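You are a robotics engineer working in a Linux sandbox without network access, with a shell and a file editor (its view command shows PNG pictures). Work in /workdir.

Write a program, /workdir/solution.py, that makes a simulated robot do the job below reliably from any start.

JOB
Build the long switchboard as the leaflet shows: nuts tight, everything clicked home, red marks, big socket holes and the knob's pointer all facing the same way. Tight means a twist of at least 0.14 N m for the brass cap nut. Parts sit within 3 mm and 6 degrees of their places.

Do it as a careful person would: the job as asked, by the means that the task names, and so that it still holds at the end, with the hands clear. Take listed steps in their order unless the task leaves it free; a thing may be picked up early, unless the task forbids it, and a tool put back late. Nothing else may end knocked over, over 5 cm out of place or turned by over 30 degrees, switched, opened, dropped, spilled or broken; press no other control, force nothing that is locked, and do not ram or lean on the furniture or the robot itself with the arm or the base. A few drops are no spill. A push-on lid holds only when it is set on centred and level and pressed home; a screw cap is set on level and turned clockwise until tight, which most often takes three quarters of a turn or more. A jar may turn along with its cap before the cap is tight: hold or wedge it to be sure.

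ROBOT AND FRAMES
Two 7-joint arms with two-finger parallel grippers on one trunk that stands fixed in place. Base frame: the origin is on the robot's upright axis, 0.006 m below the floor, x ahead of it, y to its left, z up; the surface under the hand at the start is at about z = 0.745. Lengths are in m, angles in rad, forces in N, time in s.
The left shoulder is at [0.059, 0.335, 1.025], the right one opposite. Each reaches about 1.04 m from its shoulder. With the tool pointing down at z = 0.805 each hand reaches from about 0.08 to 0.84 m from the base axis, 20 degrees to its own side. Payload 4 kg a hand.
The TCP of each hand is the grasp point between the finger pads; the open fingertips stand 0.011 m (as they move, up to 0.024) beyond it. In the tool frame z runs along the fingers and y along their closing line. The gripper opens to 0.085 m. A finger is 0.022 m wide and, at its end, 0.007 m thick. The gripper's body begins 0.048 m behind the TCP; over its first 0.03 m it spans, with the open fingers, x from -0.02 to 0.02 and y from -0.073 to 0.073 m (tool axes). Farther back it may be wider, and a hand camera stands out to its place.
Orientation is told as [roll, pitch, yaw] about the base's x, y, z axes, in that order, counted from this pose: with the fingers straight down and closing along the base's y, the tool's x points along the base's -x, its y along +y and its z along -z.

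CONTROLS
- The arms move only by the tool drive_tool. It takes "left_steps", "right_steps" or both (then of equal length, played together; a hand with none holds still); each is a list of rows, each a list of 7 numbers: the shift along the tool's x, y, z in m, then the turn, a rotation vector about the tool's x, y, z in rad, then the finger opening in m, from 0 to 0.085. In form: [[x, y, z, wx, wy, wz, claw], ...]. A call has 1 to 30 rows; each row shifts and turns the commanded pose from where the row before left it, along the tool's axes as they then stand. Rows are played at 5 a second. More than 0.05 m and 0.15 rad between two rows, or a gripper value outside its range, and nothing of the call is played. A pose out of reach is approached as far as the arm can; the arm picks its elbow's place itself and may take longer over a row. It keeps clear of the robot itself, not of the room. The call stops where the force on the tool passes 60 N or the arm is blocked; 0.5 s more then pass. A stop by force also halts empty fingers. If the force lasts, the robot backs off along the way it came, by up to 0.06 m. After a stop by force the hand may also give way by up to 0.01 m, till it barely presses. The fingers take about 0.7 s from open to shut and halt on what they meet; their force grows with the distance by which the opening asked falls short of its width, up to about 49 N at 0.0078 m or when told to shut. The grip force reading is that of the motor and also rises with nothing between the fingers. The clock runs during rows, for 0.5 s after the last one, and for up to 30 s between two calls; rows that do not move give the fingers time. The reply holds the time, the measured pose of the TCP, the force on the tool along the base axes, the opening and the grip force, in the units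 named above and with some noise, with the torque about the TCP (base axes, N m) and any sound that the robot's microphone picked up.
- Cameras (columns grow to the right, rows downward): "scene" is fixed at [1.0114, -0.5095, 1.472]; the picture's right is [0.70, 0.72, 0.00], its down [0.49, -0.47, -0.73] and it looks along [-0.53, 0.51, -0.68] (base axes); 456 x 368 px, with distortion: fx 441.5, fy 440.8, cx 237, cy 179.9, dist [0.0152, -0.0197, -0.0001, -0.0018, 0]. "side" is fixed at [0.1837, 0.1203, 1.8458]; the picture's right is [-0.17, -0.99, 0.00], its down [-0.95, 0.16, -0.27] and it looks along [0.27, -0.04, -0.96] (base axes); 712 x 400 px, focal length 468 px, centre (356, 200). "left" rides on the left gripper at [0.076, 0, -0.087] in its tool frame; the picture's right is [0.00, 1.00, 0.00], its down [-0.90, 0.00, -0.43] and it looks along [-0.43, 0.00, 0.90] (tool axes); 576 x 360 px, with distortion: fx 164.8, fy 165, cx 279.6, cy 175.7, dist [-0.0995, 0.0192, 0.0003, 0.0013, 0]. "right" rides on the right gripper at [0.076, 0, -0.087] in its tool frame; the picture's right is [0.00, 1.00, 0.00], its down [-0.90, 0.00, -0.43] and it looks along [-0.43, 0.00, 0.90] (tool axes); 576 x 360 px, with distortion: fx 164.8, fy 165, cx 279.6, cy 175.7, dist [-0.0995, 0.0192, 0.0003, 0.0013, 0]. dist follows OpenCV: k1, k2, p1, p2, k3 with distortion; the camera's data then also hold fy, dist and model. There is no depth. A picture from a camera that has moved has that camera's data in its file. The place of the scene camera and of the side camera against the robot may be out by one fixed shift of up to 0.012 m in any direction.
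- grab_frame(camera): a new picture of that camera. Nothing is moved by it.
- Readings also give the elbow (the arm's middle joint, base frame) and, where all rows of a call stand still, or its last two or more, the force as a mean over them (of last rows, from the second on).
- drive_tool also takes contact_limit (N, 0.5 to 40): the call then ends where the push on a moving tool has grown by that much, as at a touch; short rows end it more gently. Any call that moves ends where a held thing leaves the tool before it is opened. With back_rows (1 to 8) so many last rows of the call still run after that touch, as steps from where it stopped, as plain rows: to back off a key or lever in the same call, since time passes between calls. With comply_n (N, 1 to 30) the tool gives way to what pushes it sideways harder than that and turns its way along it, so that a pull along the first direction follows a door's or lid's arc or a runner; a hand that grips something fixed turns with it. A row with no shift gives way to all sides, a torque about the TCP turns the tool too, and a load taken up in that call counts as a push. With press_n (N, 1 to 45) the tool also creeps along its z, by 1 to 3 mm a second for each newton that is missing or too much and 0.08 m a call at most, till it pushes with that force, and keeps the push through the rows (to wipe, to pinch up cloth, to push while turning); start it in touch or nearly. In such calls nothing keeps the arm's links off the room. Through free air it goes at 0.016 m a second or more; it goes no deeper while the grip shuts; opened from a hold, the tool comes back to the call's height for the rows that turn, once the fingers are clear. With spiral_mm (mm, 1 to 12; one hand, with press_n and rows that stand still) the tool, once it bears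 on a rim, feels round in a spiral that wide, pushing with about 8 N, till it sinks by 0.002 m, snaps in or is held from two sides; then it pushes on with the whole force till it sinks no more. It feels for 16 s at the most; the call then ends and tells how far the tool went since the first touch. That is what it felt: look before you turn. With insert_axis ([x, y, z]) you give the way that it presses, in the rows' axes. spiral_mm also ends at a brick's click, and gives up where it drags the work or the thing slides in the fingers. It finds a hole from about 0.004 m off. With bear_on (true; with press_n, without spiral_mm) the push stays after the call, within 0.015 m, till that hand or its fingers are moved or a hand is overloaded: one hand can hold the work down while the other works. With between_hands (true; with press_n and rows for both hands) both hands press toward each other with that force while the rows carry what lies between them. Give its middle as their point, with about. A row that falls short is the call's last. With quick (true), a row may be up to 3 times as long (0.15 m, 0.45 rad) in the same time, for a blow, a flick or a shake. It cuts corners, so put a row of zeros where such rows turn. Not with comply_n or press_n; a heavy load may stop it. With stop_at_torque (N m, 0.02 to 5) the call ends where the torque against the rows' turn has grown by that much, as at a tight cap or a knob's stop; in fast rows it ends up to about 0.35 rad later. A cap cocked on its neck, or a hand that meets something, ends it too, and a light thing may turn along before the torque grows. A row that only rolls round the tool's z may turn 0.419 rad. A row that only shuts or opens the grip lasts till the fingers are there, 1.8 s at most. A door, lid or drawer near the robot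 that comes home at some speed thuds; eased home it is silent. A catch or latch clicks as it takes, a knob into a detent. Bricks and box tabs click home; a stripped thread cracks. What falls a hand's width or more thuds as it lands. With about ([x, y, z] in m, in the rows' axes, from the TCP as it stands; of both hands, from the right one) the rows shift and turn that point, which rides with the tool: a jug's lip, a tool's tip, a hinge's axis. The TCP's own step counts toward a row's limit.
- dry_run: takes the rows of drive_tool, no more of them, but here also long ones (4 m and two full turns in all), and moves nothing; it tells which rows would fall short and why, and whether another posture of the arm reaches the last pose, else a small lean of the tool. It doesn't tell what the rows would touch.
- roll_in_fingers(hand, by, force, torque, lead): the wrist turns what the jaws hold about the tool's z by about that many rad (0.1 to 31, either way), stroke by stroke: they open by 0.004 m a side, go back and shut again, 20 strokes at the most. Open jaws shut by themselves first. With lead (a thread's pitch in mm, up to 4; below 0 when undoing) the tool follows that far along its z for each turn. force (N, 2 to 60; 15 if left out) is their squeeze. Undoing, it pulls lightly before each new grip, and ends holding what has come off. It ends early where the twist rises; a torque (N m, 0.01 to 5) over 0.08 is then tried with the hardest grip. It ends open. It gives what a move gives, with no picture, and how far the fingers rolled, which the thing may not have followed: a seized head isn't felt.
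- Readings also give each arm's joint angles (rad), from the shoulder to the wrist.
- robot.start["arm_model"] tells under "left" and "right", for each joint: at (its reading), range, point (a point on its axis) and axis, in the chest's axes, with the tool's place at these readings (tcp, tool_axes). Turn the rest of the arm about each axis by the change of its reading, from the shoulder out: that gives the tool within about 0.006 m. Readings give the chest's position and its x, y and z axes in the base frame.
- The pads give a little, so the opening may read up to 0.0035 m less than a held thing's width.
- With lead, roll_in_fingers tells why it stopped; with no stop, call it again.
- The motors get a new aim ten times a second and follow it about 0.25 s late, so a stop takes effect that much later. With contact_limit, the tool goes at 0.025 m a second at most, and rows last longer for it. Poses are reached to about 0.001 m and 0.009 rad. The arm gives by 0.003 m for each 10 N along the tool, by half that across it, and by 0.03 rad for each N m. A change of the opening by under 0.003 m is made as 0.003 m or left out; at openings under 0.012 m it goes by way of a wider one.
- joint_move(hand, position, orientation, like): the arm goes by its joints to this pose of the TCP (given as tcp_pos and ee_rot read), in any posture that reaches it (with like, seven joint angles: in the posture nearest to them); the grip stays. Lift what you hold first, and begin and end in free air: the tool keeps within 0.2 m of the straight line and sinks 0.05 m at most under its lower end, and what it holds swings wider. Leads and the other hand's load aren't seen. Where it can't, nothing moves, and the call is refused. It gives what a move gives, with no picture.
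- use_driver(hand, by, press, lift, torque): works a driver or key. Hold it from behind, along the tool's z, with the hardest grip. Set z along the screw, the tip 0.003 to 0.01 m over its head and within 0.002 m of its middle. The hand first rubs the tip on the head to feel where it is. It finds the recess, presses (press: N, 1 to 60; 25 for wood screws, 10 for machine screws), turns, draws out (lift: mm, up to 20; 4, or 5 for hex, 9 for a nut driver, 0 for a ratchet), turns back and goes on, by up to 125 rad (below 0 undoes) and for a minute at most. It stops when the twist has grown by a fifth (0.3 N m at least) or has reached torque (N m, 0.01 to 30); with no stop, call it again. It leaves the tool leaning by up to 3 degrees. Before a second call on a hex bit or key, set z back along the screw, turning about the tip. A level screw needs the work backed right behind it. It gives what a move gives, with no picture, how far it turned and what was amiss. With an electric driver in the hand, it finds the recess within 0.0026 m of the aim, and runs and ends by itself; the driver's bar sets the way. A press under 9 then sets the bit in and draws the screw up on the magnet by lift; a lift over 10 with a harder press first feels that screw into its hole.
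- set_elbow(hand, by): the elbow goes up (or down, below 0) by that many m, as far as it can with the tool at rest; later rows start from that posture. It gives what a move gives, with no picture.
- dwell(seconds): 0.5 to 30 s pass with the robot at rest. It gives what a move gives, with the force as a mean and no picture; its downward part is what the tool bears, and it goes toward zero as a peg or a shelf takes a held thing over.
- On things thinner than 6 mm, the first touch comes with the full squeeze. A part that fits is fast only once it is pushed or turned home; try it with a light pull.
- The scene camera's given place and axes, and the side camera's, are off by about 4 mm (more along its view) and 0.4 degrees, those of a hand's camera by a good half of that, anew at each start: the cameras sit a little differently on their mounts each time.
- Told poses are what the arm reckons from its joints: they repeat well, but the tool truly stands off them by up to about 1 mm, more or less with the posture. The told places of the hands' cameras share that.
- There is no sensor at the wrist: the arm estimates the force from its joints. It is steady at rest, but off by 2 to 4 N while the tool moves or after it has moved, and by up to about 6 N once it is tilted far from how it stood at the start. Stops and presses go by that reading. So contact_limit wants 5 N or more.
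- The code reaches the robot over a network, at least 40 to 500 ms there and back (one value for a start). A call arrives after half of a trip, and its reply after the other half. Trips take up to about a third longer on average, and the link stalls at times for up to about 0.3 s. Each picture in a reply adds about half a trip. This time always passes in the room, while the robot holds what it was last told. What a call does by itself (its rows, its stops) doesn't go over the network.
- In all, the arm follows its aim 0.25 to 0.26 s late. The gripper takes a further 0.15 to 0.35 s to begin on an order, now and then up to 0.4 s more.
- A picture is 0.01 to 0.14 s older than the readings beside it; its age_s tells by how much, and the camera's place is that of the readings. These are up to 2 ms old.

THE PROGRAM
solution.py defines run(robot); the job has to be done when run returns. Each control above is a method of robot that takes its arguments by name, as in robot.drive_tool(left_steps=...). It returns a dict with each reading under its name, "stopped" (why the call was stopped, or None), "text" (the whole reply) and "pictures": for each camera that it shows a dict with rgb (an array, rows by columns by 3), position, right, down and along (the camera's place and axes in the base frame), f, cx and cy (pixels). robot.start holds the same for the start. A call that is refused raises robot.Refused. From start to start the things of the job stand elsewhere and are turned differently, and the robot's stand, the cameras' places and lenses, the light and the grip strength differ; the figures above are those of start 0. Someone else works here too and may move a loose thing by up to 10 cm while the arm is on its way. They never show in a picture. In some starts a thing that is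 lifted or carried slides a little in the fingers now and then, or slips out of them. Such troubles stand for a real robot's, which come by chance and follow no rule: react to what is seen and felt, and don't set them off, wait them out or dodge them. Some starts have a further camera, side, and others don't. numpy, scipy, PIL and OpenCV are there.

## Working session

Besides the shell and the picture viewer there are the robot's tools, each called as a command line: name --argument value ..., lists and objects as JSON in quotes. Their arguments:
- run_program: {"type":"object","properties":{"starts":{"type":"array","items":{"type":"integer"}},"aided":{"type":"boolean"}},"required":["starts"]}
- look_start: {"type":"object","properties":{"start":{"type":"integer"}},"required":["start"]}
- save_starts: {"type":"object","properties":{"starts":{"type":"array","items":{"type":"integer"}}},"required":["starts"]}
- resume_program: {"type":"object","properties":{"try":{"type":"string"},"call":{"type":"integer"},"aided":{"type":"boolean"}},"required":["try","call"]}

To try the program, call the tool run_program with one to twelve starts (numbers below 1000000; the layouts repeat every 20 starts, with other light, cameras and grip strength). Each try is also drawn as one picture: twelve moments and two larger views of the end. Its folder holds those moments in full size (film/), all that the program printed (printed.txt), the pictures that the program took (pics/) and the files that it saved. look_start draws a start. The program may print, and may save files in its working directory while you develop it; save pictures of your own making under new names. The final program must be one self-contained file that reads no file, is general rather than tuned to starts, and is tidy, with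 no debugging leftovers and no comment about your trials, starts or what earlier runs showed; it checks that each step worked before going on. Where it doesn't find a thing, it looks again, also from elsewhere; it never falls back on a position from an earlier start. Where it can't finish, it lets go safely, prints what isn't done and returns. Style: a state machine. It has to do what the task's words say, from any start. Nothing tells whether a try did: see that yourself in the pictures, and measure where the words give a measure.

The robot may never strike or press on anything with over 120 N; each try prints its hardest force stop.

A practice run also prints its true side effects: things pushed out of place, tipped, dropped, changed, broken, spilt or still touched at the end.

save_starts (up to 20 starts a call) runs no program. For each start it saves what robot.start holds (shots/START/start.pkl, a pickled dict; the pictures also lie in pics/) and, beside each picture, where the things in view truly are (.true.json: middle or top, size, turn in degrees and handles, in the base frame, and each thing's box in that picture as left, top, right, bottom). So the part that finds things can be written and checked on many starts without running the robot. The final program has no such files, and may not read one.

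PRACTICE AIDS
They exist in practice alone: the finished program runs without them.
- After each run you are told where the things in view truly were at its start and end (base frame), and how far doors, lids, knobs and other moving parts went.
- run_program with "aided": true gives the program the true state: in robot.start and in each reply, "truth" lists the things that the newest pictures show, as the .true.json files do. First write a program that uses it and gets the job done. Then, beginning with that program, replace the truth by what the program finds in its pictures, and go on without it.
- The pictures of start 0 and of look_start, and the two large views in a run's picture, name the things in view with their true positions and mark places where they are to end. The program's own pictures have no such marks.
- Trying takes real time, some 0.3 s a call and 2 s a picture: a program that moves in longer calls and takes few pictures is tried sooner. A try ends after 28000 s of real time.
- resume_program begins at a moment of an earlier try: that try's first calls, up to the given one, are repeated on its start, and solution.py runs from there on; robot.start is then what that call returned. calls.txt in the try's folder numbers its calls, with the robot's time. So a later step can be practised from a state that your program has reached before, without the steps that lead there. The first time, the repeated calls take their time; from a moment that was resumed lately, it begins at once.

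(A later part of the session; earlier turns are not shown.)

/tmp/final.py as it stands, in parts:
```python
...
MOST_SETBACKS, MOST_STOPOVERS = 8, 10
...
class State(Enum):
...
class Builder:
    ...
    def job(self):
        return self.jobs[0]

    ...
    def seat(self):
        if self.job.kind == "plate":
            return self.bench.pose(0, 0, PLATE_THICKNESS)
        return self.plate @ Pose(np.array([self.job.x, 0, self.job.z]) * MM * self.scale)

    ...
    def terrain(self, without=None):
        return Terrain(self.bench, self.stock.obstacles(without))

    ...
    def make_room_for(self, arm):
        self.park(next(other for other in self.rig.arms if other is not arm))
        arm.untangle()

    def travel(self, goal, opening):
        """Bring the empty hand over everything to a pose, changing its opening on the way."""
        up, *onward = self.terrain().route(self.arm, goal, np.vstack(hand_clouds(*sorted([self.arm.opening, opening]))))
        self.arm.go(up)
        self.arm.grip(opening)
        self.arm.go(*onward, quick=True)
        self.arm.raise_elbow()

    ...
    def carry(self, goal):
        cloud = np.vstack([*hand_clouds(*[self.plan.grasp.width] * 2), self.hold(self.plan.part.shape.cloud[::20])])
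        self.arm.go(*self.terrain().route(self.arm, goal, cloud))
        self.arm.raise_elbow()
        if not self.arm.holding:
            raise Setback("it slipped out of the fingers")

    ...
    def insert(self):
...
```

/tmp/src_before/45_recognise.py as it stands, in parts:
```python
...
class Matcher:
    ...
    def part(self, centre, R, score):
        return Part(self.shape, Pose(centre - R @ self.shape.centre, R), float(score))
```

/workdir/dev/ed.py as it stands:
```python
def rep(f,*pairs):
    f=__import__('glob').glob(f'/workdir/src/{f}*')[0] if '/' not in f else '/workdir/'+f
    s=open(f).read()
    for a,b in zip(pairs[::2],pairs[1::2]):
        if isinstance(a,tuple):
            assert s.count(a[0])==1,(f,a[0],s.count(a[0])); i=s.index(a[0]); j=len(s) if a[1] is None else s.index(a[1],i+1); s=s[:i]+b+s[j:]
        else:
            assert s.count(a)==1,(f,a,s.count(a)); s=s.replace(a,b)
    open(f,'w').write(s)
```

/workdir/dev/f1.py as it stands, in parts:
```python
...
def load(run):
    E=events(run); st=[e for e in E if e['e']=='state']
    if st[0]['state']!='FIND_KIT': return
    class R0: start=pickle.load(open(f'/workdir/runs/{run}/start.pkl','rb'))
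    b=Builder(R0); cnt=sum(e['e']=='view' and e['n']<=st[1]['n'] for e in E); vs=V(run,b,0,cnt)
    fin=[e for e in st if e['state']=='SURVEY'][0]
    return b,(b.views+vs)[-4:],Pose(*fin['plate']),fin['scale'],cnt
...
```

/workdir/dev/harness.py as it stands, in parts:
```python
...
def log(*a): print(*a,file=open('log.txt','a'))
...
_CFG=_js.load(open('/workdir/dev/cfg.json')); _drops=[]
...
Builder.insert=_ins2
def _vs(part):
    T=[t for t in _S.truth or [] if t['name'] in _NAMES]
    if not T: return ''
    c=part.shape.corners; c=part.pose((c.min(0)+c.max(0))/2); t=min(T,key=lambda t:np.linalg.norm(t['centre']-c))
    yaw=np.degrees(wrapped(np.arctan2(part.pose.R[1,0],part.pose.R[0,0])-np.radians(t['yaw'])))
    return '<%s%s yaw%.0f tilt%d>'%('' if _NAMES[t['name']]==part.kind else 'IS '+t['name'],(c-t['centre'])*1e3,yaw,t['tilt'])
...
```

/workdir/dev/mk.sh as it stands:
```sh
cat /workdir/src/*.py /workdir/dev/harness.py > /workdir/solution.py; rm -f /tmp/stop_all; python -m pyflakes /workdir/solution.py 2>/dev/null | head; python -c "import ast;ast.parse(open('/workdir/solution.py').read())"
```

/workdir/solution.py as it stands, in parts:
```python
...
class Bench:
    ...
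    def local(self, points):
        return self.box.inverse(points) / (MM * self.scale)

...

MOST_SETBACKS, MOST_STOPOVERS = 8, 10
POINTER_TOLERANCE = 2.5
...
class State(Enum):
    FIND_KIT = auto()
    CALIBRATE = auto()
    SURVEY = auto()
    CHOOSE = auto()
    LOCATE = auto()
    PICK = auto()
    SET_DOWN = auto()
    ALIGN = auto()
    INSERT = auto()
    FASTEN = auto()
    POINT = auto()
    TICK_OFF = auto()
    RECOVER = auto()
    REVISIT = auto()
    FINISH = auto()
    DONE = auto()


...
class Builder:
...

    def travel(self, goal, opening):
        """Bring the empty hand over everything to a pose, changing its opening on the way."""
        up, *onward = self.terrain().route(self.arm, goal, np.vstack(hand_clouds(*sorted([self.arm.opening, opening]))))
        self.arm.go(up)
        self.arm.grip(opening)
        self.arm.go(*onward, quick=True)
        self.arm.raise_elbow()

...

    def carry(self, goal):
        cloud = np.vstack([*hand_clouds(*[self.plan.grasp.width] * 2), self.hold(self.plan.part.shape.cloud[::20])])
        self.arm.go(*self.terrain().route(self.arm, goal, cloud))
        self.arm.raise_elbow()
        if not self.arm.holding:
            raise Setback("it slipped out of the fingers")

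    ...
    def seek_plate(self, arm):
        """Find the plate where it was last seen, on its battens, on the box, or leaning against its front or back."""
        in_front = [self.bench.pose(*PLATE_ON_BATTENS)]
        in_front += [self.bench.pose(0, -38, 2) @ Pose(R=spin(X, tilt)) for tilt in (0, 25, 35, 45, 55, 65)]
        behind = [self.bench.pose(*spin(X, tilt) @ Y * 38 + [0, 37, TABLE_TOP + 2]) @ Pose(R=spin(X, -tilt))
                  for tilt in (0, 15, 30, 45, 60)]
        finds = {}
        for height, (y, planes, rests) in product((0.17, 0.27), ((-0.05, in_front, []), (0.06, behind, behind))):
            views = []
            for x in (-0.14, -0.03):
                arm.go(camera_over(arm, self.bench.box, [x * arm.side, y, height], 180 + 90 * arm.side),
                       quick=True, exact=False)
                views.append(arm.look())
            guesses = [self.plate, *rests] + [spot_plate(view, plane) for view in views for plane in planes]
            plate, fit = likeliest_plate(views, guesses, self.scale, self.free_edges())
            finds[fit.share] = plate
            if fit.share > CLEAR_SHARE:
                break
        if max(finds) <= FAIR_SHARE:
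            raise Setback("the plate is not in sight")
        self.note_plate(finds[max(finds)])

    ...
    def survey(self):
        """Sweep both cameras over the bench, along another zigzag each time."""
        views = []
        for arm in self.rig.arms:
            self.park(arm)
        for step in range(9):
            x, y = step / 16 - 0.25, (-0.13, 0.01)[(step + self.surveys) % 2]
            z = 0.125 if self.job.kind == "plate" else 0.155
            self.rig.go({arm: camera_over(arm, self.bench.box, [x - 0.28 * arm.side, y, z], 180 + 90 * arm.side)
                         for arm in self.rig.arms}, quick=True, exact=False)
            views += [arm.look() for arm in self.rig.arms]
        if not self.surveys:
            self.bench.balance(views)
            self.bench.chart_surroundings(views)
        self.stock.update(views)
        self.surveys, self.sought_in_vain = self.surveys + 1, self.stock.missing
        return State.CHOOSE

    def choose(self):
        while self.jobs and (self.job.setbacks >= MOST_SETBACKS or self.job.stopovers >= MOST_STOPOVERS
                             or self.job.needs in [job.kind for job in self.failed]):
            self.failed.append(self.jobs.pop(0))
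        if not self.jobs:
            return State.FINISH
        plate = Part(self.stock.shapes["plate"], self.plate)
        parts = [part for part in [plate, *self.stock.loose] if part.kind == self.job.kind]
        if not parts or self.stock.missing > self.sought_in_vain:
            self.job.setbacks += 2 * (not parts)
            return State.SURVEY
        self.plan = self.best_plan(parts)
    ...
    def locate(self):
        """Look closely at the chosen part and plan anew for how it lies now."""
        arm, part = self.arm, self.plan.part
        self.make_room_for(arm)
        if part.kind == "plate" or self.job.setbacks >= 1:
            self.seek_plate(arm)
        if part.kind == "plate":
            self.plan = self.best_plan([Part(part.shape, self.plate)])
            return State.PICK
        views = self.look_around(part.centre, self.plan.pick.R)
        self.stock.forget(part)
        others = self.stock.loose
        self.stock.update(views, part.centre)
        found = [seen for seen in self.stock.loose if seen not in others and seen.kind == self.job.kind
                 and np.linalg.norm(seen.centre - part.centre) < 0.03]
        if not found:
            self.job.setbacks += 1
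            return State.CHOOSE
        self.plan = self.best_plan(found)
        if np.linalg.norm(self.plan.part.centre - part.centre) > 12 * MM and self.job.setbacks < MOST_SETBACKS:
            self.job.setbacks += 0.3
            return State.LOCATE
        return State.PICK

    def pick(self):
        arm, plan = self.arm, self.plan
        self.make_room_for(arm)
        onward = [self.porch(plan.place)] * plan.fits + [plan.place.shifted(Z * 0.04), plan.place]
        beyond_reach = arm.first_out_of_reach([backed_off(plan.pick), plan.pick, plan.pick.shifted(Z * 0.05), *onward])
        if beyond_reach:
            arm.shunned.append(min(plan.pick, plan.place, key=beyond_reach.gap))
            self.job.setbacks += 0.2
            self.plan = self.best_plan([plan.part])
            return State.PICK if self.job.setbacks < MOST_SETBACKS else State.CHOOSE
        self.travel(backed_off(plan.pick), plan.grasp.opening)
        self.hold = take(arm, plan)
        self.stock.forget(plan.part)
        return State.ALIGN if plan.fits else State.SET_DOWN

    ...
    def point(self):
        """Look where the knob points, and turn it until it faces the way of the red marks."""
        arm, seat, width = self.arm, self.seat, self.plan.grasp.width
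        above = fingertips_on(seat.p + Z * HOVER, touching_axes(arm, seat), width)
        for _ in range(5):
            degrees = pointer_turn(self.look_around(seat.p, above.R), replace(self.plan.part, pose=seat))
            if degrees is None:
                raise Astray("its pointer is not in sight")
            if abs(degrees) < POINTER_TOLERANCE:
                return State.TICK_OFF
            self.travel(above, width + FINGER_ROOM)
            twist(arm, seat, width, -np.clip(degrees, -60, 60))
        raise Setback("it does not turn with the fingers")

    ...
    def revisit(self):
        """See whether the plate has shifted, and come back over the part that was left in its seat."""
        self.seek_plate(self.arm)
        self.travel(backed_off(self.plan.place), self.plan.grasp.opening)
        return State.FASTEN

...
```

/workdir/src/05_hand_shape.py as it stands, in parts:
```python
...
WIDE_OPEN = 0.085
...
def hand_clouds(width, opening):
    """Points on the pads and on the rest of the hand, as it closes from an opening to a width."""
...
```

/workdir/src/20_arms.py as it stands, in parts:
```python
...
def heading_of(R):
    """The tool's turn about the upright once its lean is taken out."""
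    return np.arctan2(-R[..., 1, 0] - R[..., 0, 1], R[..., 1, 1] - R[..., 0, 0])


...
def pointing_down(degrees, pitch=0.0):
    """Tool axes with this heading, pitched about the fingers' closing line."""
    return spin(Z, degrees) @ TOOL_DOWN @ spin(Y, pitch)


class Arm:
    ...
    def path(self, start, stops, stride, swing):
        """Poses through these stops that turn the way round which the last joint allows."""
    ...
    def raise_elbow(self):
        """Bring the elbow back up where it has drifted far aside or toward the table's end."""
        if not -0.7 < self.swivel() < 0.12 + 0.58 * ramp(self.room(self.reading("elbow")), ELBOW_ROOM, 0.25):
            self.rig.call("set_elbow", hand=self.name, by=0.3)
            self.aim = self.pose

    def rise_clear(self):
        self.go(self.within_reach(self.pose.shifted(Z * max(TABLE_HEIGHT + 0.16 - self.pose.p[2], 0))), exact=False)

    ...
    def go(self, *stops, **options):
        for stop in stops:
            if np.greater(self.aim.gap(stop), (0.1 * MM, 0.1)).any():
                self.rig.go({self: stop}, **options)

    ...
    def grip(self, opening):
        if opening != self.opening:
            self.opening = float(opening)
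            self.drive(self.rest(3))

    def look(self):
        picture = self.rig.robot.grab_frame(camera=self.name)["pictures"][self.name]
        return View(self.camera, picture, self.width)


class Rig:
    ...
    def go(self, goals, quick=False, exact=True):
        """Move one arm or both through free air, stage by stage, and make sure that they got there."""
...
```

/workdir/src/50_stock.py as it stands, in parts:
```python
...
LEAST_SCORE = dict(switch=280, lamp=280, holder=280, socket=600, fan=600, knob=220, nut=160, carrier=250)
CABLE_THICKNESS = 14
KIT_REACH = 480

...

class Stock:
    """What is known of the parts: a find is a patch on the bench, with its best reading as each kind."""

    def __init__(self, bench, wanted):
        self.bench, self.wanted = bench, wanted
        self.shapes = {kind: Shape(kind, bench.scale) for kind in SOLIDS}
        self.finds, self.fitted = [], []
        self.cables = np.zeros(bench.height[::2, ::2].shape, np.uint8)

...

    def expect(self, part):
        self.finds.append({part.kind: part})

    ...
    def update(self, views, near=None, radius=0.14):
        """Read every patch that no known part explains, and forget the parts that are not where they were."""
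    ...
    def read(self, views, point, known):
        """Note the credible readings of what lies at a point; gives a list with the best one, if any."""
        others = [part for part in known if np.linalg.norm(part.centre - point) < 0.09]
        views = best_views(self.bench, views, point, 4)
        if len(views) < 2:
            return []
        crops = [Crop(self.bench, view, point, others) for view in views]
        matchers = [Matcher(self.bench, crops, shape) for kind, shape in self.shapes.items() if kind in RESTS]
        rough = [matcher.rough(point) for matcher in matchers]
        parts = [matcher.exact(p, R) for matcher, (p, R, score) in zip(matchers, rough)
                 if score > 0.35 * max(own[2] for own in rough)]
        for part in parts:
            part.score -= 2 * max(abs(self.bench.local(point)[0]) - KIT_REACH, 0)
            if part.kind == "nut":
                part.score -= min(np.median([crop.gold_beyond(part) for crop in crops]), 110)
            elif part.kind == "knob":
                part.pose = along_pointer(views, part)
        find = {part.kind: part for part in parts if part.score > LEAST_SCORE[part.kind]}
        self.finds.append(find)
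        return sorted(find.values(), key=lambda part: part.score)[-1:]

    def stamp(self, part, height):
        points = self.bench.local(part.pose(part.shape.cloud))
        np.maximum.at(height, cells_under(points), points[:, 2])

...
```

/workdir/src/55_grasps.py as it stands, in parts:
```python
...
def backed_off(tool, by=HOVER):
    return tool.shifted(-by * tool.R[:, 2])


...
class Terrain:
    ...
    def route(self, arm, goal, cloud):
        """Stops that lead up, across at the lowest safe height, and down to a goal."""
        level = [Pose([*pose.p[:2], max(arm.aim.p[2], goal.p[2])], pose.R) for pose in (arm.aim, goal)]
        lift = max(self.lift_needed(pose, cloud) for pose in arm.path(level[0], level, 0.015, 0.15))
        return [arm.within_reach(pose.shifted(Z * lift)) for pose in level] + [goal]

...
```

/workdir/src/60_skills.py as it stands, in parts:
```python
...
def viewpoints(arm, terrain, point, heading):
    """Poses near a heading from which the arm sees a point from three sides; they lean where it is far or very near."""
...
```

View /tmp/a.png

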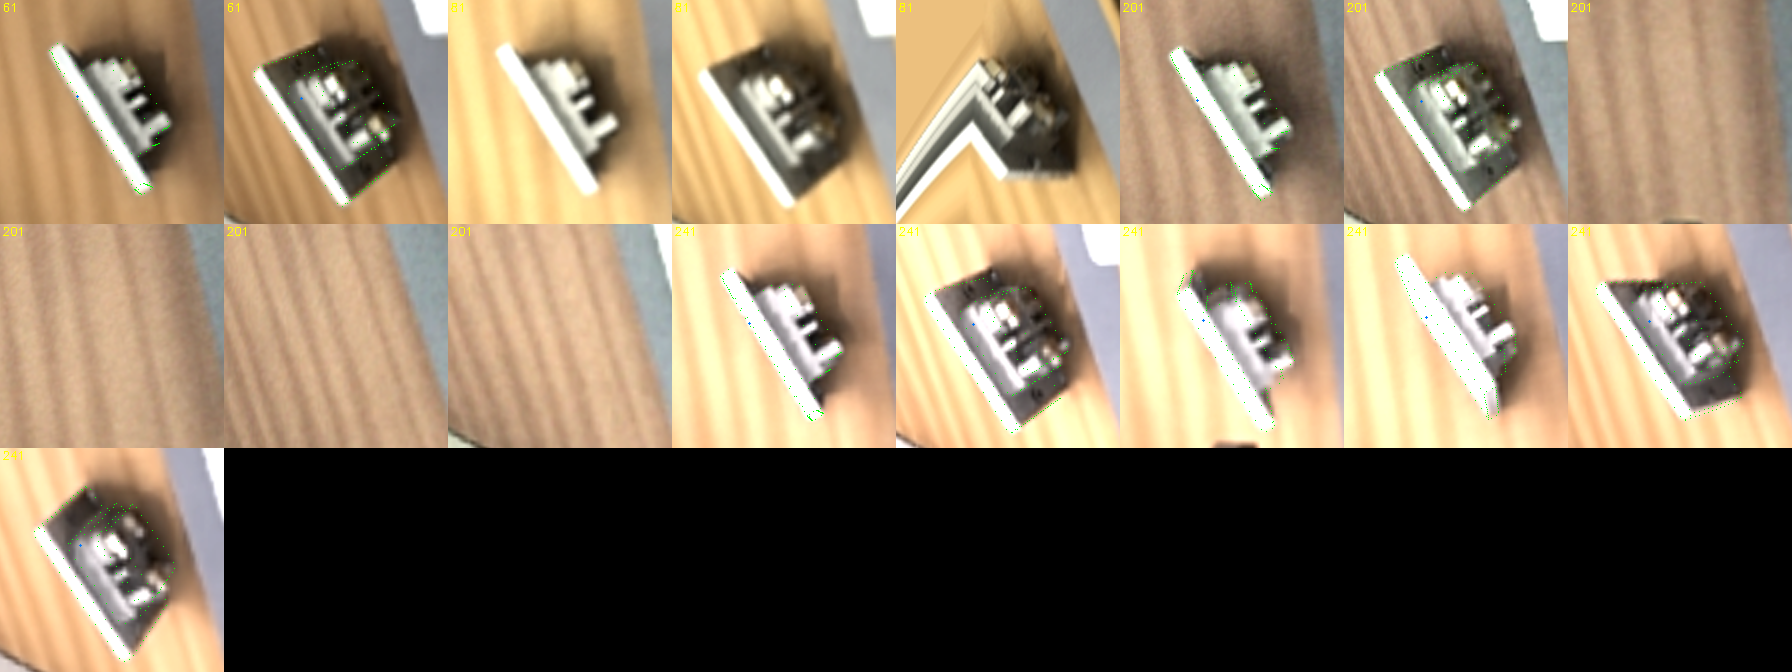

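```bash
cd /workdir/dev && cat > t11.py <<'EOF'
import pickle,sys,numpy as np
A=pickle.load(open('/tmp/t7.pkl','rb')); LS=dict(switch=280, lamp=280, holder=280, socket=600, fan=600, knob=220, nut=160, carrier=250)
for k in LS:
    print(k,*['%s:%.0f(t%.0f)'%(r[9:],s,t) for s,t,r in sorted((p[3],p[2],a[0]) for a in A for p in a[2] if p[0]==k)[:8]])
EOF
python t11.py; cat ../src/20_arms.py | sed -n 1,300p
```

```text
switch 90:412(t53) 230:422(t53) 79:427(t70) 239:467(t70) 210:478(t54) 219:533(t70) 70:571(t53) 244:583(t44)
lamp 233:937(t66) 213:956(t76) 81:1065(t0) 73:1087(t76) 61:1089(t0) 241:1097(t0) 79:1097(t76) 247:1120(t180)
holder 77:1034(t79) 217:1036(t79) 79:1198(t23) 239:1208(t23) 237:1224(t79) 219:1283(t24) 209:1297(t0) 215:1329(t0)
socket 241:935(t58) 201:1086(t57) 71:1446(t156) 215:1593(t25) 243:1615(t26) 75:1674(t25) 235:1677(t25) 63:1686(t26)
fan 240:1008(t24) 247:1689(t74) 67:1717(t74) 87:1731(t74) 207:1804(t74) 84:1809(t0) 249:1931(t0) 209:1977(t0)
knob 234:388(t180) 68:489(t0) 206:524(t43) 248:540(t0) 217:547(t0) 86:561(t40) 214:573(t0) 74:585(t0)
nut 217:167(t0) 206:261(t0) 234:268(t0) 60:270(t0) 81:308(t0) 73:310(t90) 80:315(t0) 218:321(t0)
carrier 64:580(t90) 234:586(t120) 243:601(t90) 247:606(t90) 62:616(t90) 213:617(t90) 61:631(t90) 214:642(t120)
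# ---------------------------------------------------------------------------
# The arms
# ---------------------------------------------------------------------------

TABLE_HEIGHT = 0.745
TABLE_AHEAD = Pose([0.5, 0, TABLE_HEIGHT], spin(Z, -90))
AIM_TOLERANCE = (1.5 * MM, 1.0)
WINDING_LIMIT = 2.7
ACROSS_LIMIT = 0.27
REACH_RESERVE = 0.015
MOST_PRESS, GIVE_PER_NEWTON = 45, 0.58 * MM
FREE_LEFT, FREE_RIGHT = 0.8, 0.7
HAND_ROOM, ELBOW_ROOM = 0.12, 0.11
USUAL_POSTURE = [0.0, 0.35, 0.0, 1.75, 0.0, 1.05, 0.0]
LEFT_THE_TOOL = "left the tool"


class Setback(Exception):
    """A step did not work; the message says how."""


class Astray(Setback):
    """A part is not in the seat where it was left."""


def lean_of(R):
    """The level rotation vector that swings a tool from straight down to these axes."""
    axis = np.cross(-Z, R[..., 2])
    return unit(axis) * np.arctan2(np.linalg.norm(axis, axis=-1), -R[..., 2, 2])[..., None]


def heading_of(R):
    """The tool's turn about the upright once its lean is taken out."""
    return np.arctan2(-R[..., 1, 0] - R[..., 0, 1], R[..., 1, 1] - R[..., 0, 0])


def wrapped(angle):
    return (angle + np.pi) % (2 * np.pi) - np.pi


def pointing_down(degrees, pitch=0.0):
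    """Tool axes with this heading, pitched about the fingers' closing line."""
    return spin(Z, degrees) @ TOOL_DOWN @ spin(Y, pitch)


class Arm:
    """One arm: its readings, its camera and its moves."""

    def __init__(self, rig, name):
        self.rig, self.name = rig, name
        self.side = 1 if name == "left" else -1
        model = rig.readings["arm_model"][name]
        shoulder, elbow, wrist = np.array(model["point"])[1::2]
        self.shoulder = shoulder + rig.readings["chest position"]
        upper, fore, self.hand = np.linalg.norm(np.diff([shoulder, elbow, wrist, model["tcp"]], axis=0), axis=1)
        self.limbs = upper, fore
        folded = np.sqrt(upper ** 2 + fore ** 2 + 2 * upper * fore * np.cos(model["range"][3][1]))
        self.span = (folded + 0.02, upper + fore - 0.013)
        self.shunned = []
        self.camera = Camera(rig.readings["pictures"][name], self.pose)
        self.opening = WIDE_OPEN
        self.aim = self.pose

    def reading(self, key):
        return np.array(self.rig.readings[f"{self.name}_{key}"])

    @property
    def pose(self):
        return Pose(self.reading("tcp_pos"), Rotation.from_euler("xyz", self.reading("ee_rot")).as_matrix() @ TOOL_DOWN)

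    @property
    def width(self):
        return float(np.clip(self.reading("grip_width"), 0, WIDE_OPEN))

    @property
    def holding(self):
        return self.opening == 0 and self.width > 3 * MM

    def to_wrist(self, p, R):
        return p - self.hand * R[..., 2] - self.shoulder

    def room(self, points):
        """How far points lie short of the table's end on this arm's side, beyond which the room is not free."""
        return (FREE_LEFT if self.side > 0 else FREE_RIGHT) + self.side * self.rig.table.inverse(points)[..., 0]

    def hand_room(self, tools):
        return np.minimum(self.room(tools.p), self.room(tools.p - self.hand * tools.R[..., 2])) - HAND_ROOM

    def winding(self, p, R):
        """The heading at which the last joint stands mid-range, and how far this pose is from it."""
        reach = self.to_wrist(p, R)
        middle = np.arctan2(reach[..., 1], reach[..., 0]) + np.pi
        return middle, wrapped(heading_of(R) - middle)

    def strain(self, tools):
        """How awkward a pose, or each of a stack, is for this arm; infinite where it is out of reach."""
        reach = self.to_wrist(tools.p, tools.R)
        distance = np.linalg.norm(reach, axis=-1)
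        raised = np.linalg.norm(reach + 0.05 * Z, axis=-1)
        spare = np.minimum(np.minimum(distance, raised) - self.span[0], self.span[1] - np.maximum(distance, raised))
        wound = np.abs(self.winding(tools.p, tools.R)[1])
        across = -np.minimum(self.side * tools.p[..., 1], self.side * (reach + self.shoulder)[..., 1])
        elbow = sum(self.elbow_circle(tools)[:2])
        bend = np.sum(unit(np.cross(np.cross(Z, reach), self.shoulder + reach - elbow)) * tools.R[..., 2], -1)
        elbow_room = self.room(elbow) - 0.14 * ramp(bend, 0.25, 0.1)
        cost = ((np.arccos(np.clip(-tools.R[..., 2, 2], -1, 1)) / 0.45) ** 2 + 2 * ramp(spare, 0.04, 0)
                + 0.2 * wound + 5 * ramp(wound, 2, WINDING_LIMIT) + 3 * ramp(across, -0.2, ACROSS_LIMIT)
                + 6 * ramp(bend, 0.3, -0.2) + 6 * ramp(elbow_room, 0.2, ELBOW_ROOM) + 30 * (spare < 0))
        possible = ((spare > -REACH_RESERVE) & (wound < WINDING_LIMIT) & (across < ACROSS_LIMIT)
                    & (self.hand_room(tools) > 0) & (elbow_room > ELBOW_ROOM))
        for pose in self.shunned:
            possible &= (np.linalg.norm(tools.p - pose.p, axis=-1) > 0.05) | (np.sum(tools.R * pose.R, (-1, -2)) < 2.97)
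        return np.where(possible, cost, np.inf)

    def within_reach(self, tool):
        """A pose moved level until it is over the table and the arm reaches it with its upper arm leaning forward."""
        reach, (upper, fore) = self.to_wrist(tool.p, tool.R), self.limbs
        level = np.linalg.norm(reach[:2])
        least = max((fore + 0.06) ** 2 - (upper - reach[2]) ** 2, 0.2 ** 2)
        limits = np.sqrt(np.maximum(np.add(self.span, [0.01, 0]) ** 2 - reach[2] ** 2, least))
        tool = tool.shifted(reach * [1, 1, 0] * (np.clip(level, *limits) / level - 1))
        return tool.shifted(self.rig.table.R[:, 0] * self.side * max(-self.hand_room(tool), 0))

    def path(self, start, stops, stride, swing):
        """Poses through these stops that turn the way round which the last joint allows."""
        middle, wound = self.winding(start.p, start.R)
        joint = -self.side * self.reading("joint angles")[6] if start is self.aim else wound
        here = np.r_[start.p, lean_of(start.R), middle + joint + wrapped(wound - joint)]
        for stop in stops:
            way = np.r_[stop.p, lean_of(stop.R), sum(self.winding(stop.p, stop.R))] - here
            count = int(max(np.linalg.norm(way[:3]) / stride, (np.linalg.norm(way[3:6]) + abs(way[6])) / swing)) + 1
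            for _ in range(count):
                here = here + way / count
                yield Pose(here[:3], turn(here[3:6]) @ turn(Z * here[6]) @ TOOL_DOWN)

    def rows(self, stops, stride=0.045, swing=0.14):
        poses = [self.aim, *self.path(self.aim, stops, stride, swing)]
        steps = [last.inverse @ pose for last, pose in zip(poses, poses[1:])]
        return [[*map(float, step.p), *map(float, turn_vector(step.R)), self.opening] for step in steps]

    def elbow_circle(self, tools):
        """The circle on which the elbow can swing in each pose: its middle, its upward and its outward radius."""
        reach, (upper, fore) = self.to_wrist(tools.p, tools.R), self.limbs
        distance = np.linalg.norm(reach, axis=-1, keepdims=True)
        along = (upper ** 2 - fore ** 2 + distance ** 2) / (2 * distance)
        leftward = unit(np.cross(Z, reach)) * np.sqrt(np.maximum(upper ** 2 - along ** 2, 1e-4))
        return self.shoulder + along * unit(reach), np.cross(unit(reach), leftward), self.side * leftward

    def swivel(self):
        middle, upward, outward = self.elbow_circle(self.pose)
        return np.arctan2(*np.array([outward, upward]) @ (self.reading("elbow") - middle))

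    def raise_elbow(self):
        """Bring the elbow back up where it has drifted far aside or toward the table's end."""
        if not -0.7 < self.swivel() < 0.12 + 0.58 * ramp(self.room(self.reading("elbow")), ELBOW_ROOM, 0.25):
            self.rig.call("set_elbow", hand=self.name, by=0.3)
            self.aim = self.pose

    def rise_clear(self):
        self.go(self.within_reach(self.pose.shifted(Z * max(TABLE_HEIGHT + 0.16 - self.pose.p[2], 0))), exact=False)

    def untangle(self):
        """Bring an arm whose shoulder or wrist has wound round and bends the wrong way back to its usual posture."""
        joints = self.reading("joint angles")
        if np.any((joints[[1, 5]] < 0) & (np.abs(joints[[2, 4]]) > 1.5)):
            place = [0.48, 0.28 * self.side, TABLE_HEIGHT + 0.25]
            self.rise_clear()
            self.go(self.within_reach(Pose(place, self.pose.R)), exact=False)
            with suppress(Setback):
                self.rig.call("joint_move", hand=self.name, position=place, orientation=[0, 0, np.pi],
                              like=USUAL_POSTURE)
            self.aim = self.pose

    def stage_toward(self, goal):
        """The farthest pose on the way to a goal up to which the elbow stays clear, however it drifts."""
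        self.raise_elbow()
        if np.less(self.aim.gap(goal), (0.04, 10)).all():
            return goal
        poses = list(self.path(self.aim, [goal], 0.03, 0.13))[:-1] + [goal]
        shift, degrees = self.aim.gap(poses[0])
        drift = (2 * shift + np.radians(degrees) / 2) * np.arange(1, len(poses) + 1)
        swivels = self.swivel() + np.outer(np.linspace(-1, 1, 9), drift)[..., None]
        middle, upward, outward = self.elbow_circle(stacked(poses))
        elbows = middle + np.cos(swivels) * upward + np.sin(swivels) * outward
        clear = np.all((self.room(elbows) > ELBOW_ROOM) & (elbows[..., 2] > self.rig.table.p[2] + 0.15), 0)
        return poses[max(np.argmin(np.r_[clear[:28], False]) - 1, 0)]

    def first_out_of_reach(self, stops):
        """The first pose on the way through these stops that the robot says it would not reach, or None."""
        self.raise_elbow()
        for stride, swing in ((0.15, 0.5), (0.3, 1.0), (1.0, 2.0)):
            rows = self.rows(stops, stride, swing)
            if len(rows) <= 30:
                break
        try:
            answer = self.rig.robot.dry_run(**{f"{self.name}_steps": rows})["text"]
        except self.rig.robot.Refused:
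            return None
        short = re.search(r"fall short: row (\d+)", answer)
        return short and list(self.path(self.aim, stops, stride, swing))[int(short[1]) - 1]

    def rest(self, count):
        return [[0.0] * 6 + [self.opening]] * count

    def follow(self, rows):
        """Keep track of the commanded pose, which the next rows start from, with the readings as a check."""
        for row in rows:
            self.aim = self.aim @ Pose(row[:3], turn(row[3:6]))
        pose = self.pose
        astray = self.rig.readings["stopped"] or np.greater(pose.gap(self.aim), AIM_TOLERANCE).any()
        trust = 1.0 if astray else 0.3 if np.any(rows, 0)[:6].any() else 0.0
        self.aim = self.aim.toward(pose, trust)

    def drive(self, rows, **options):
        return self.rig.drive({self: rows}, **options)

    def go(self, *stops, **options):
        for stop in stops:
            if np.greater(self.aim.gap(stop), (0.1 * MM, 0.1)).any():
                self.rig.go({self: stop}, **options)

    def feel(self, goal, stride=3 * MM, force=6.0):
        """Creep toward a pose; tells whether a touch stopped the tool."""
        if self.drive(self.rows([goal], stride, 0.03), contact_limit=force)["stopped"]:
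            return True
        self.aim = goal
        return False

    def press(self, force, way=-Z, **options):
        """Push one way and keep pushing; what exceeds the robot's own press is added by driving deeper."""
        axis = (unit(way) @ self.pose.R).tolist()
        self.drive(self.rest(5), press_n=min(force, MOST_PRESS), insert_axis=axis, **options)
        if force > MOST_PRESS and not self.rig.readings["stopped"]:
            self.drive(self.rows([self.aim.shifted(way * (force - MOST_PRESS) * GIVE_PER_NEWTON)], MM) + self.rest(2))

    def ease(self, force, way=-Z):
        """Take back a push, which leaves the commanded pose beyond the tool unless a stop ended it."""
        if not self.rig.readings["stopped"]:
            self.drive(self.rows([self.aim.shifted(-way * force * GIVE_PER_NEWTON)], 0.008) + self.rest(1))
        self.aim = self.pose

    def grip(self, opening):
        if opening != self.opening:
            self.opening = float(opening)
            self.drive(self.rest(3))

    def look(self):
        picture = self.rig.robot.grab_frame(camera=self.name)["pictures"][self.name]
        return View(self.camera, picture, self.width)


class Rig:
    """The robot with its two arms and its newest readings; the table's frame has its x along the table."""

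    def __init__(self, robot):
        self.robot = robot
        self.readings = robot.start
        self.clicks = 0
        self.table = TABLE_AHEAD
        self.arms = [Arm(self, name) for name in HANDS]

    def call(self, control, **arguments):
        try:
            self.readings = getattr(self.robot, control)(**arguments)
        except self.robot.Refused as refusal:
            raise Setback(f"{control} was refused: {refusal}") from None
        self.clicks += "snap" in str(self.readings.get("heard"))
        return self.readings

    def drive(self, rows, **options):
        """Play rows for one arm or both, as many as one call takes."""
        count = min(max(map(len, rows.values())), 30)
        rows = {arm: (own + arm.rest(count))[:count] for arm, own in rows.items()}
        holding = any(arm.holding for arm in rows)
        self.call("drive_tool", **{f"{arm.name}_steps": own for arm, own in rows.items()}, **options)
        for arm in self.arms:
            arm.follow(rows.get(arm, arm.rest(1)))
        if holding and LEFT_THE_TOOL in str(self.readings["stopped"]):
            raise Setback("it slipped out of the fingers")
        return self.readings

    def go(self, goals, quick=False, exact=True):
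        """Move one arm or both through free air, stage by stage, and make sure that they got there."""
        pace, misses = dict(stride=0.08, swing=0.26) if quick else {}, 0
        while goals:
            stages = {arm: arm.stage_toward(goal) for arm, goal in goals.items()}
            rows = {arm: arm.rows([stage], **pace) + arm.rest(1) for arm, stage in stages.items()}
            stopped = self.drive(rows, quick=quick)["stopped"]
            if stopped and LEFT_THE_TOOL not in stopped:
                raise Setback(stopped)
            short = [arm for arm, stage in stages.items() if np.greater(arm.pose.gap(stage), AIM_TOLERANCE).any()]
            misses += bool(short)
            if misses == 4:
                short[0].shunned.append(goals[short[0]])
                raise Setback("a pose was out of reach")
            goals = {arm: goal for arm, goal in goals.items() if (exact if arm in short else stages[arm] is not goal)}
```

```bash
cd /workdir && cat > /tmp/e4.py <<'EOF'
import sys; sys.path.insert(0,'/workdir/dev')
from ed import rep
rep('50','''CABLE_THICKNESS = 14
''','''WORTH_A_LOOK = 0.6
CABLE_THICKNESS = 14
''','''    def expect(self, part):''','''    @property
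    def unexplained(self):
        """The best reading of each find that passes for none of the parts, the most credible first."""
        loose = self.loose
        spare = [find.values() for find in self.finds if find and not any(part in loose for part in find.values())]
        return sorted((max(parts, key=credibility) for parts in spare), key=credibility, reverse=True)

    def expect(self, part):''',
'''class Stock:''','''def credibility(part):
    return part.score / LEAST_SCORE[part.kind]


class Stock:''',
'"""Note the credible readings of what lies at a point; gives a list with the best one, if any."""',
'"""Note the readings of what lies at a point; gives a list with the best credible one, if any."""',
('        find = {part.kind: part for part in parts if','    def stamp'),
'''        self.finds.append({part.kind: part for part in parts if credibility(part) > WORTH_A_LOOK})
        return sorted((part for part in parts if credibility(part) > 1), key=lambda part: part.score)[-1:]

''')
rep('70','''    SURVEY = auto()
''','''    SURVEY = auto()
    INSPECT = auto()
''',
('    def travel(self','    def carry(self'),
'''    def travel(self, arm, goal, opening):
        """Bring an empty hand over everything to a pose, changing its opening on the way."""
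        up, *onward = self.terrain().route(arm, goal, np.vstack(hand_clouds(*sorted([arm.opening, opening]))))
        arm.go(up)
        arm.grip(opening)
        arm.go(*onward, quick=True)
        arm.raise_elbow()

    def look_around(self, arm, point, R):
        """Three close views of a point, with the hand turned about like these axes and another way after a setback."""
        views, heading = [], np.degrees(heading_of(R)) + (0, 45, -45)[int(self.job.setbacks) % 3]
        for tool in viewpoints(arm, self.terrain(), point, heading):
            self.travel(arm, tool, WIDE_OPEN)
            views.append(arm.look())
        return views

''',
'''        finds = {}
''','''        finds = {}
        arm.rise_clear()
''',
'''        self.surveys, self.sought_in_vain = self.surveys + 1, self.stock.missing
        return State.CHOOSE
''','''        self.surveys, self.sought_in_vain = self.surveys + 1, self.stock.missing
        return State.INSPECT if self.stock.missing else State.CHOOSE

    def inspect(self):
        """While parts are missing, look closely at what the survey saw but did not make out."""
        for thing in self.stock.unexplained[:MOST_INSPECTIONS]:
            arm = min(self.rig.arms, key=lambda arm: np.linalg.norm(arm.shoulder - thing.centre))
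            self.make_room_for(arm)
            self.stock.update(self.look_around(arm, thing.centre, pointing_down(180)), thing.centre)
            self.sought_in_vain = self.stock.missing
            if not self.stock.missing:
                break
        return State.CHOOSE
''',
'MOST_SETBACKS, MOST_STOPOVERS = 8, 10','MOST_SETBACKS, MOST_STOPOVERS, MOST_INSPECTIONS = 8, 10, 3',
'self.look_around(part.centre','self.look_around(arm, part.centre',
'self.look_around(seat.p','self.look_around(arm, seat.p',
'self.travel(backed_off(plan.pick)','self.travel(arm, backed_off(plan.pick)',
'self.travel(above,','self.travel(arm, above,',
'self.travel(backed_off(self.plan.place)','self.travel(self.arm, backed_off(self.plan.place)')
EOF
python3 /tmp/e4.py; grep -n "travel(\|look_around(" src/*.py dev/harness.py dev/mock.py; sed -n 118,200p dev/harness.py; cat src/*.py | awk 'length>120'
```

```text
src/70_builder.py:137:    def travel(self, arm, goal, opening):
src/70_builder.py:145:    def look_around(self, arm, point, R):
src/70_builder.py:149:            self.travel(arm, tool, WIDE_OPEN)
src/70_builder.py:295:            self.stock.update(self.look_around(arm, thing.centre, pointing_down(180)), thing.centre)
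src/70_builder.py:324:        views = self.look_around(arm, part.centre, self.plan.pick.R)
src/70_builder.py:349:        self.travel(arm, backed_off(plan.pick), plan.grasp.opening)
src/70_builder.py:410:            degrees = pointer_turn(self.look_around(arm, seat.p, above.R), replace(self.plan.part, pose=seat))
src/70_builder.py:415:            self.travel(arm, above, width + FINGER_ROOM)
src/70_builder.py:455:        self.travel(self.arm, backed_off(self.plan.place), self.plan.grasp.opening)
        if robot.start['time_s']>0:
            src=_js.load(open('/workdir/dev/resume.json'))[str(sn)]
            _S.start=_pk.load(open(f'/workdir/runs/{src}/start.pkl','rb')); b=Builder(_S); b.rig.call('dwell',seconds=0.5)
            d=min([e for e in events(src) if e['e']=='state'],key=lambda e:abs(e['t']-robot.start['time_s'])); restore(b,src,d); state=State[d['state']]
            b.job.setbacks=0
            for a in b.rig.arms: a.aim=a.pose
        else: b=Builder(_S)
        _rn.seed(sn); b.jobs=[j for j in b.jobs if j.kind not in _CFG.get('skip',[])]; _S.b=b; _pk.dump(_S.start,open('start.pkl','wb'))
        while state is not State.DONE and not _os.path.exists('/tmp/stop_all') and not _os.path.exists('stop') and not (b.jobs and b.job.kind==_CFG.get('until')):
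            _snap(b,state); was=state; job=b.jobs and b.job; n=_S.n; f=getattr(b,state.name.lower())
            def wrap():
                try: return f()
                except Setback as e: log('  !!',was.name,'@%d'%n,str(e)[:200]); raise
            setattr(b,was.name.lower(),wrap); state=b.step(state); delattr(b,was.name.lower())
            if was is State.LOCATE: log('@%d %.0fs'%(n,_S.t),job,*((_desc(b.plan,b.bench),_vs(b.plan.part)) if state is State.PICK else ['!! not found']))
            elif was in(State.SURVEY,State.CALIBRATE,State.FINISH): log('@%d %.0fs'%(n,_S.t),was.name,'k%.3f'%b.scale,'missing',b.stock and b.stock.missing,'cpu %.0f'%_tm.process_time(),'MB',__import__('resource').getrusage(0).ru_maxrss>>10,[str(j) for j in b.failed] or '')
        _snap(b,state)
    except Exception: log(_tb.format_exc())
```

```bash
cd /workdir && cat > /tmp/e5.py <<'EOF'
import sys; sys.path.insert(0,'/workdir/dev')
from ed import rep
rep('dev/harness.py','def _vs(part):','''_up=Stock.update
def _up2(st,views,near=None,*a):
    _up(st,views,near,*a)
    if near is None:
        log('   survey missing',st.missing,'unexplained',[(p.kind,st.bench.local(p.centre).round(),int(p.score)) for p in st.unexplained])
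        L=st.loose
        for kind in _CFG.get('blind',{}).get(_os.getcwd().split('start')[-1],[]):
            p=min([p for p in L if p.kind==kind],key=lambda p:p.score)
            for f in st.finds:
                if p in f.values():
                    k=.8/max(map(credibility,f.values()))
                    for q in f.values(): q.score*=k
    else: log('   close',[(p.kind,st.bench.local(p.centre).round(),int(p.score),_vs(p)) for p in st.loose if np.linalg.norm(p.centre-near)<.03],'missing',st.missing)
Stock.update=_up2
def _vs(part):''','State.SURVEY,State.CALIBRATE','State.SURVEY,State.INSPECT,State.CALIBRATE')
EOF
python3 /tmp/e5.py; echo '{"drop":{},"until":"nut","blind":{"249":["switch","lamp","carrier"],"88":["socket","switch","knob"],"90":["switch","fan"],"79":["switch","holder","nut"],"217":["nut","holder"],"234":["knob","nut","socket"]}}' > dev/cfg.json; sh dev/mk.sh
```

```text
(no output)
```

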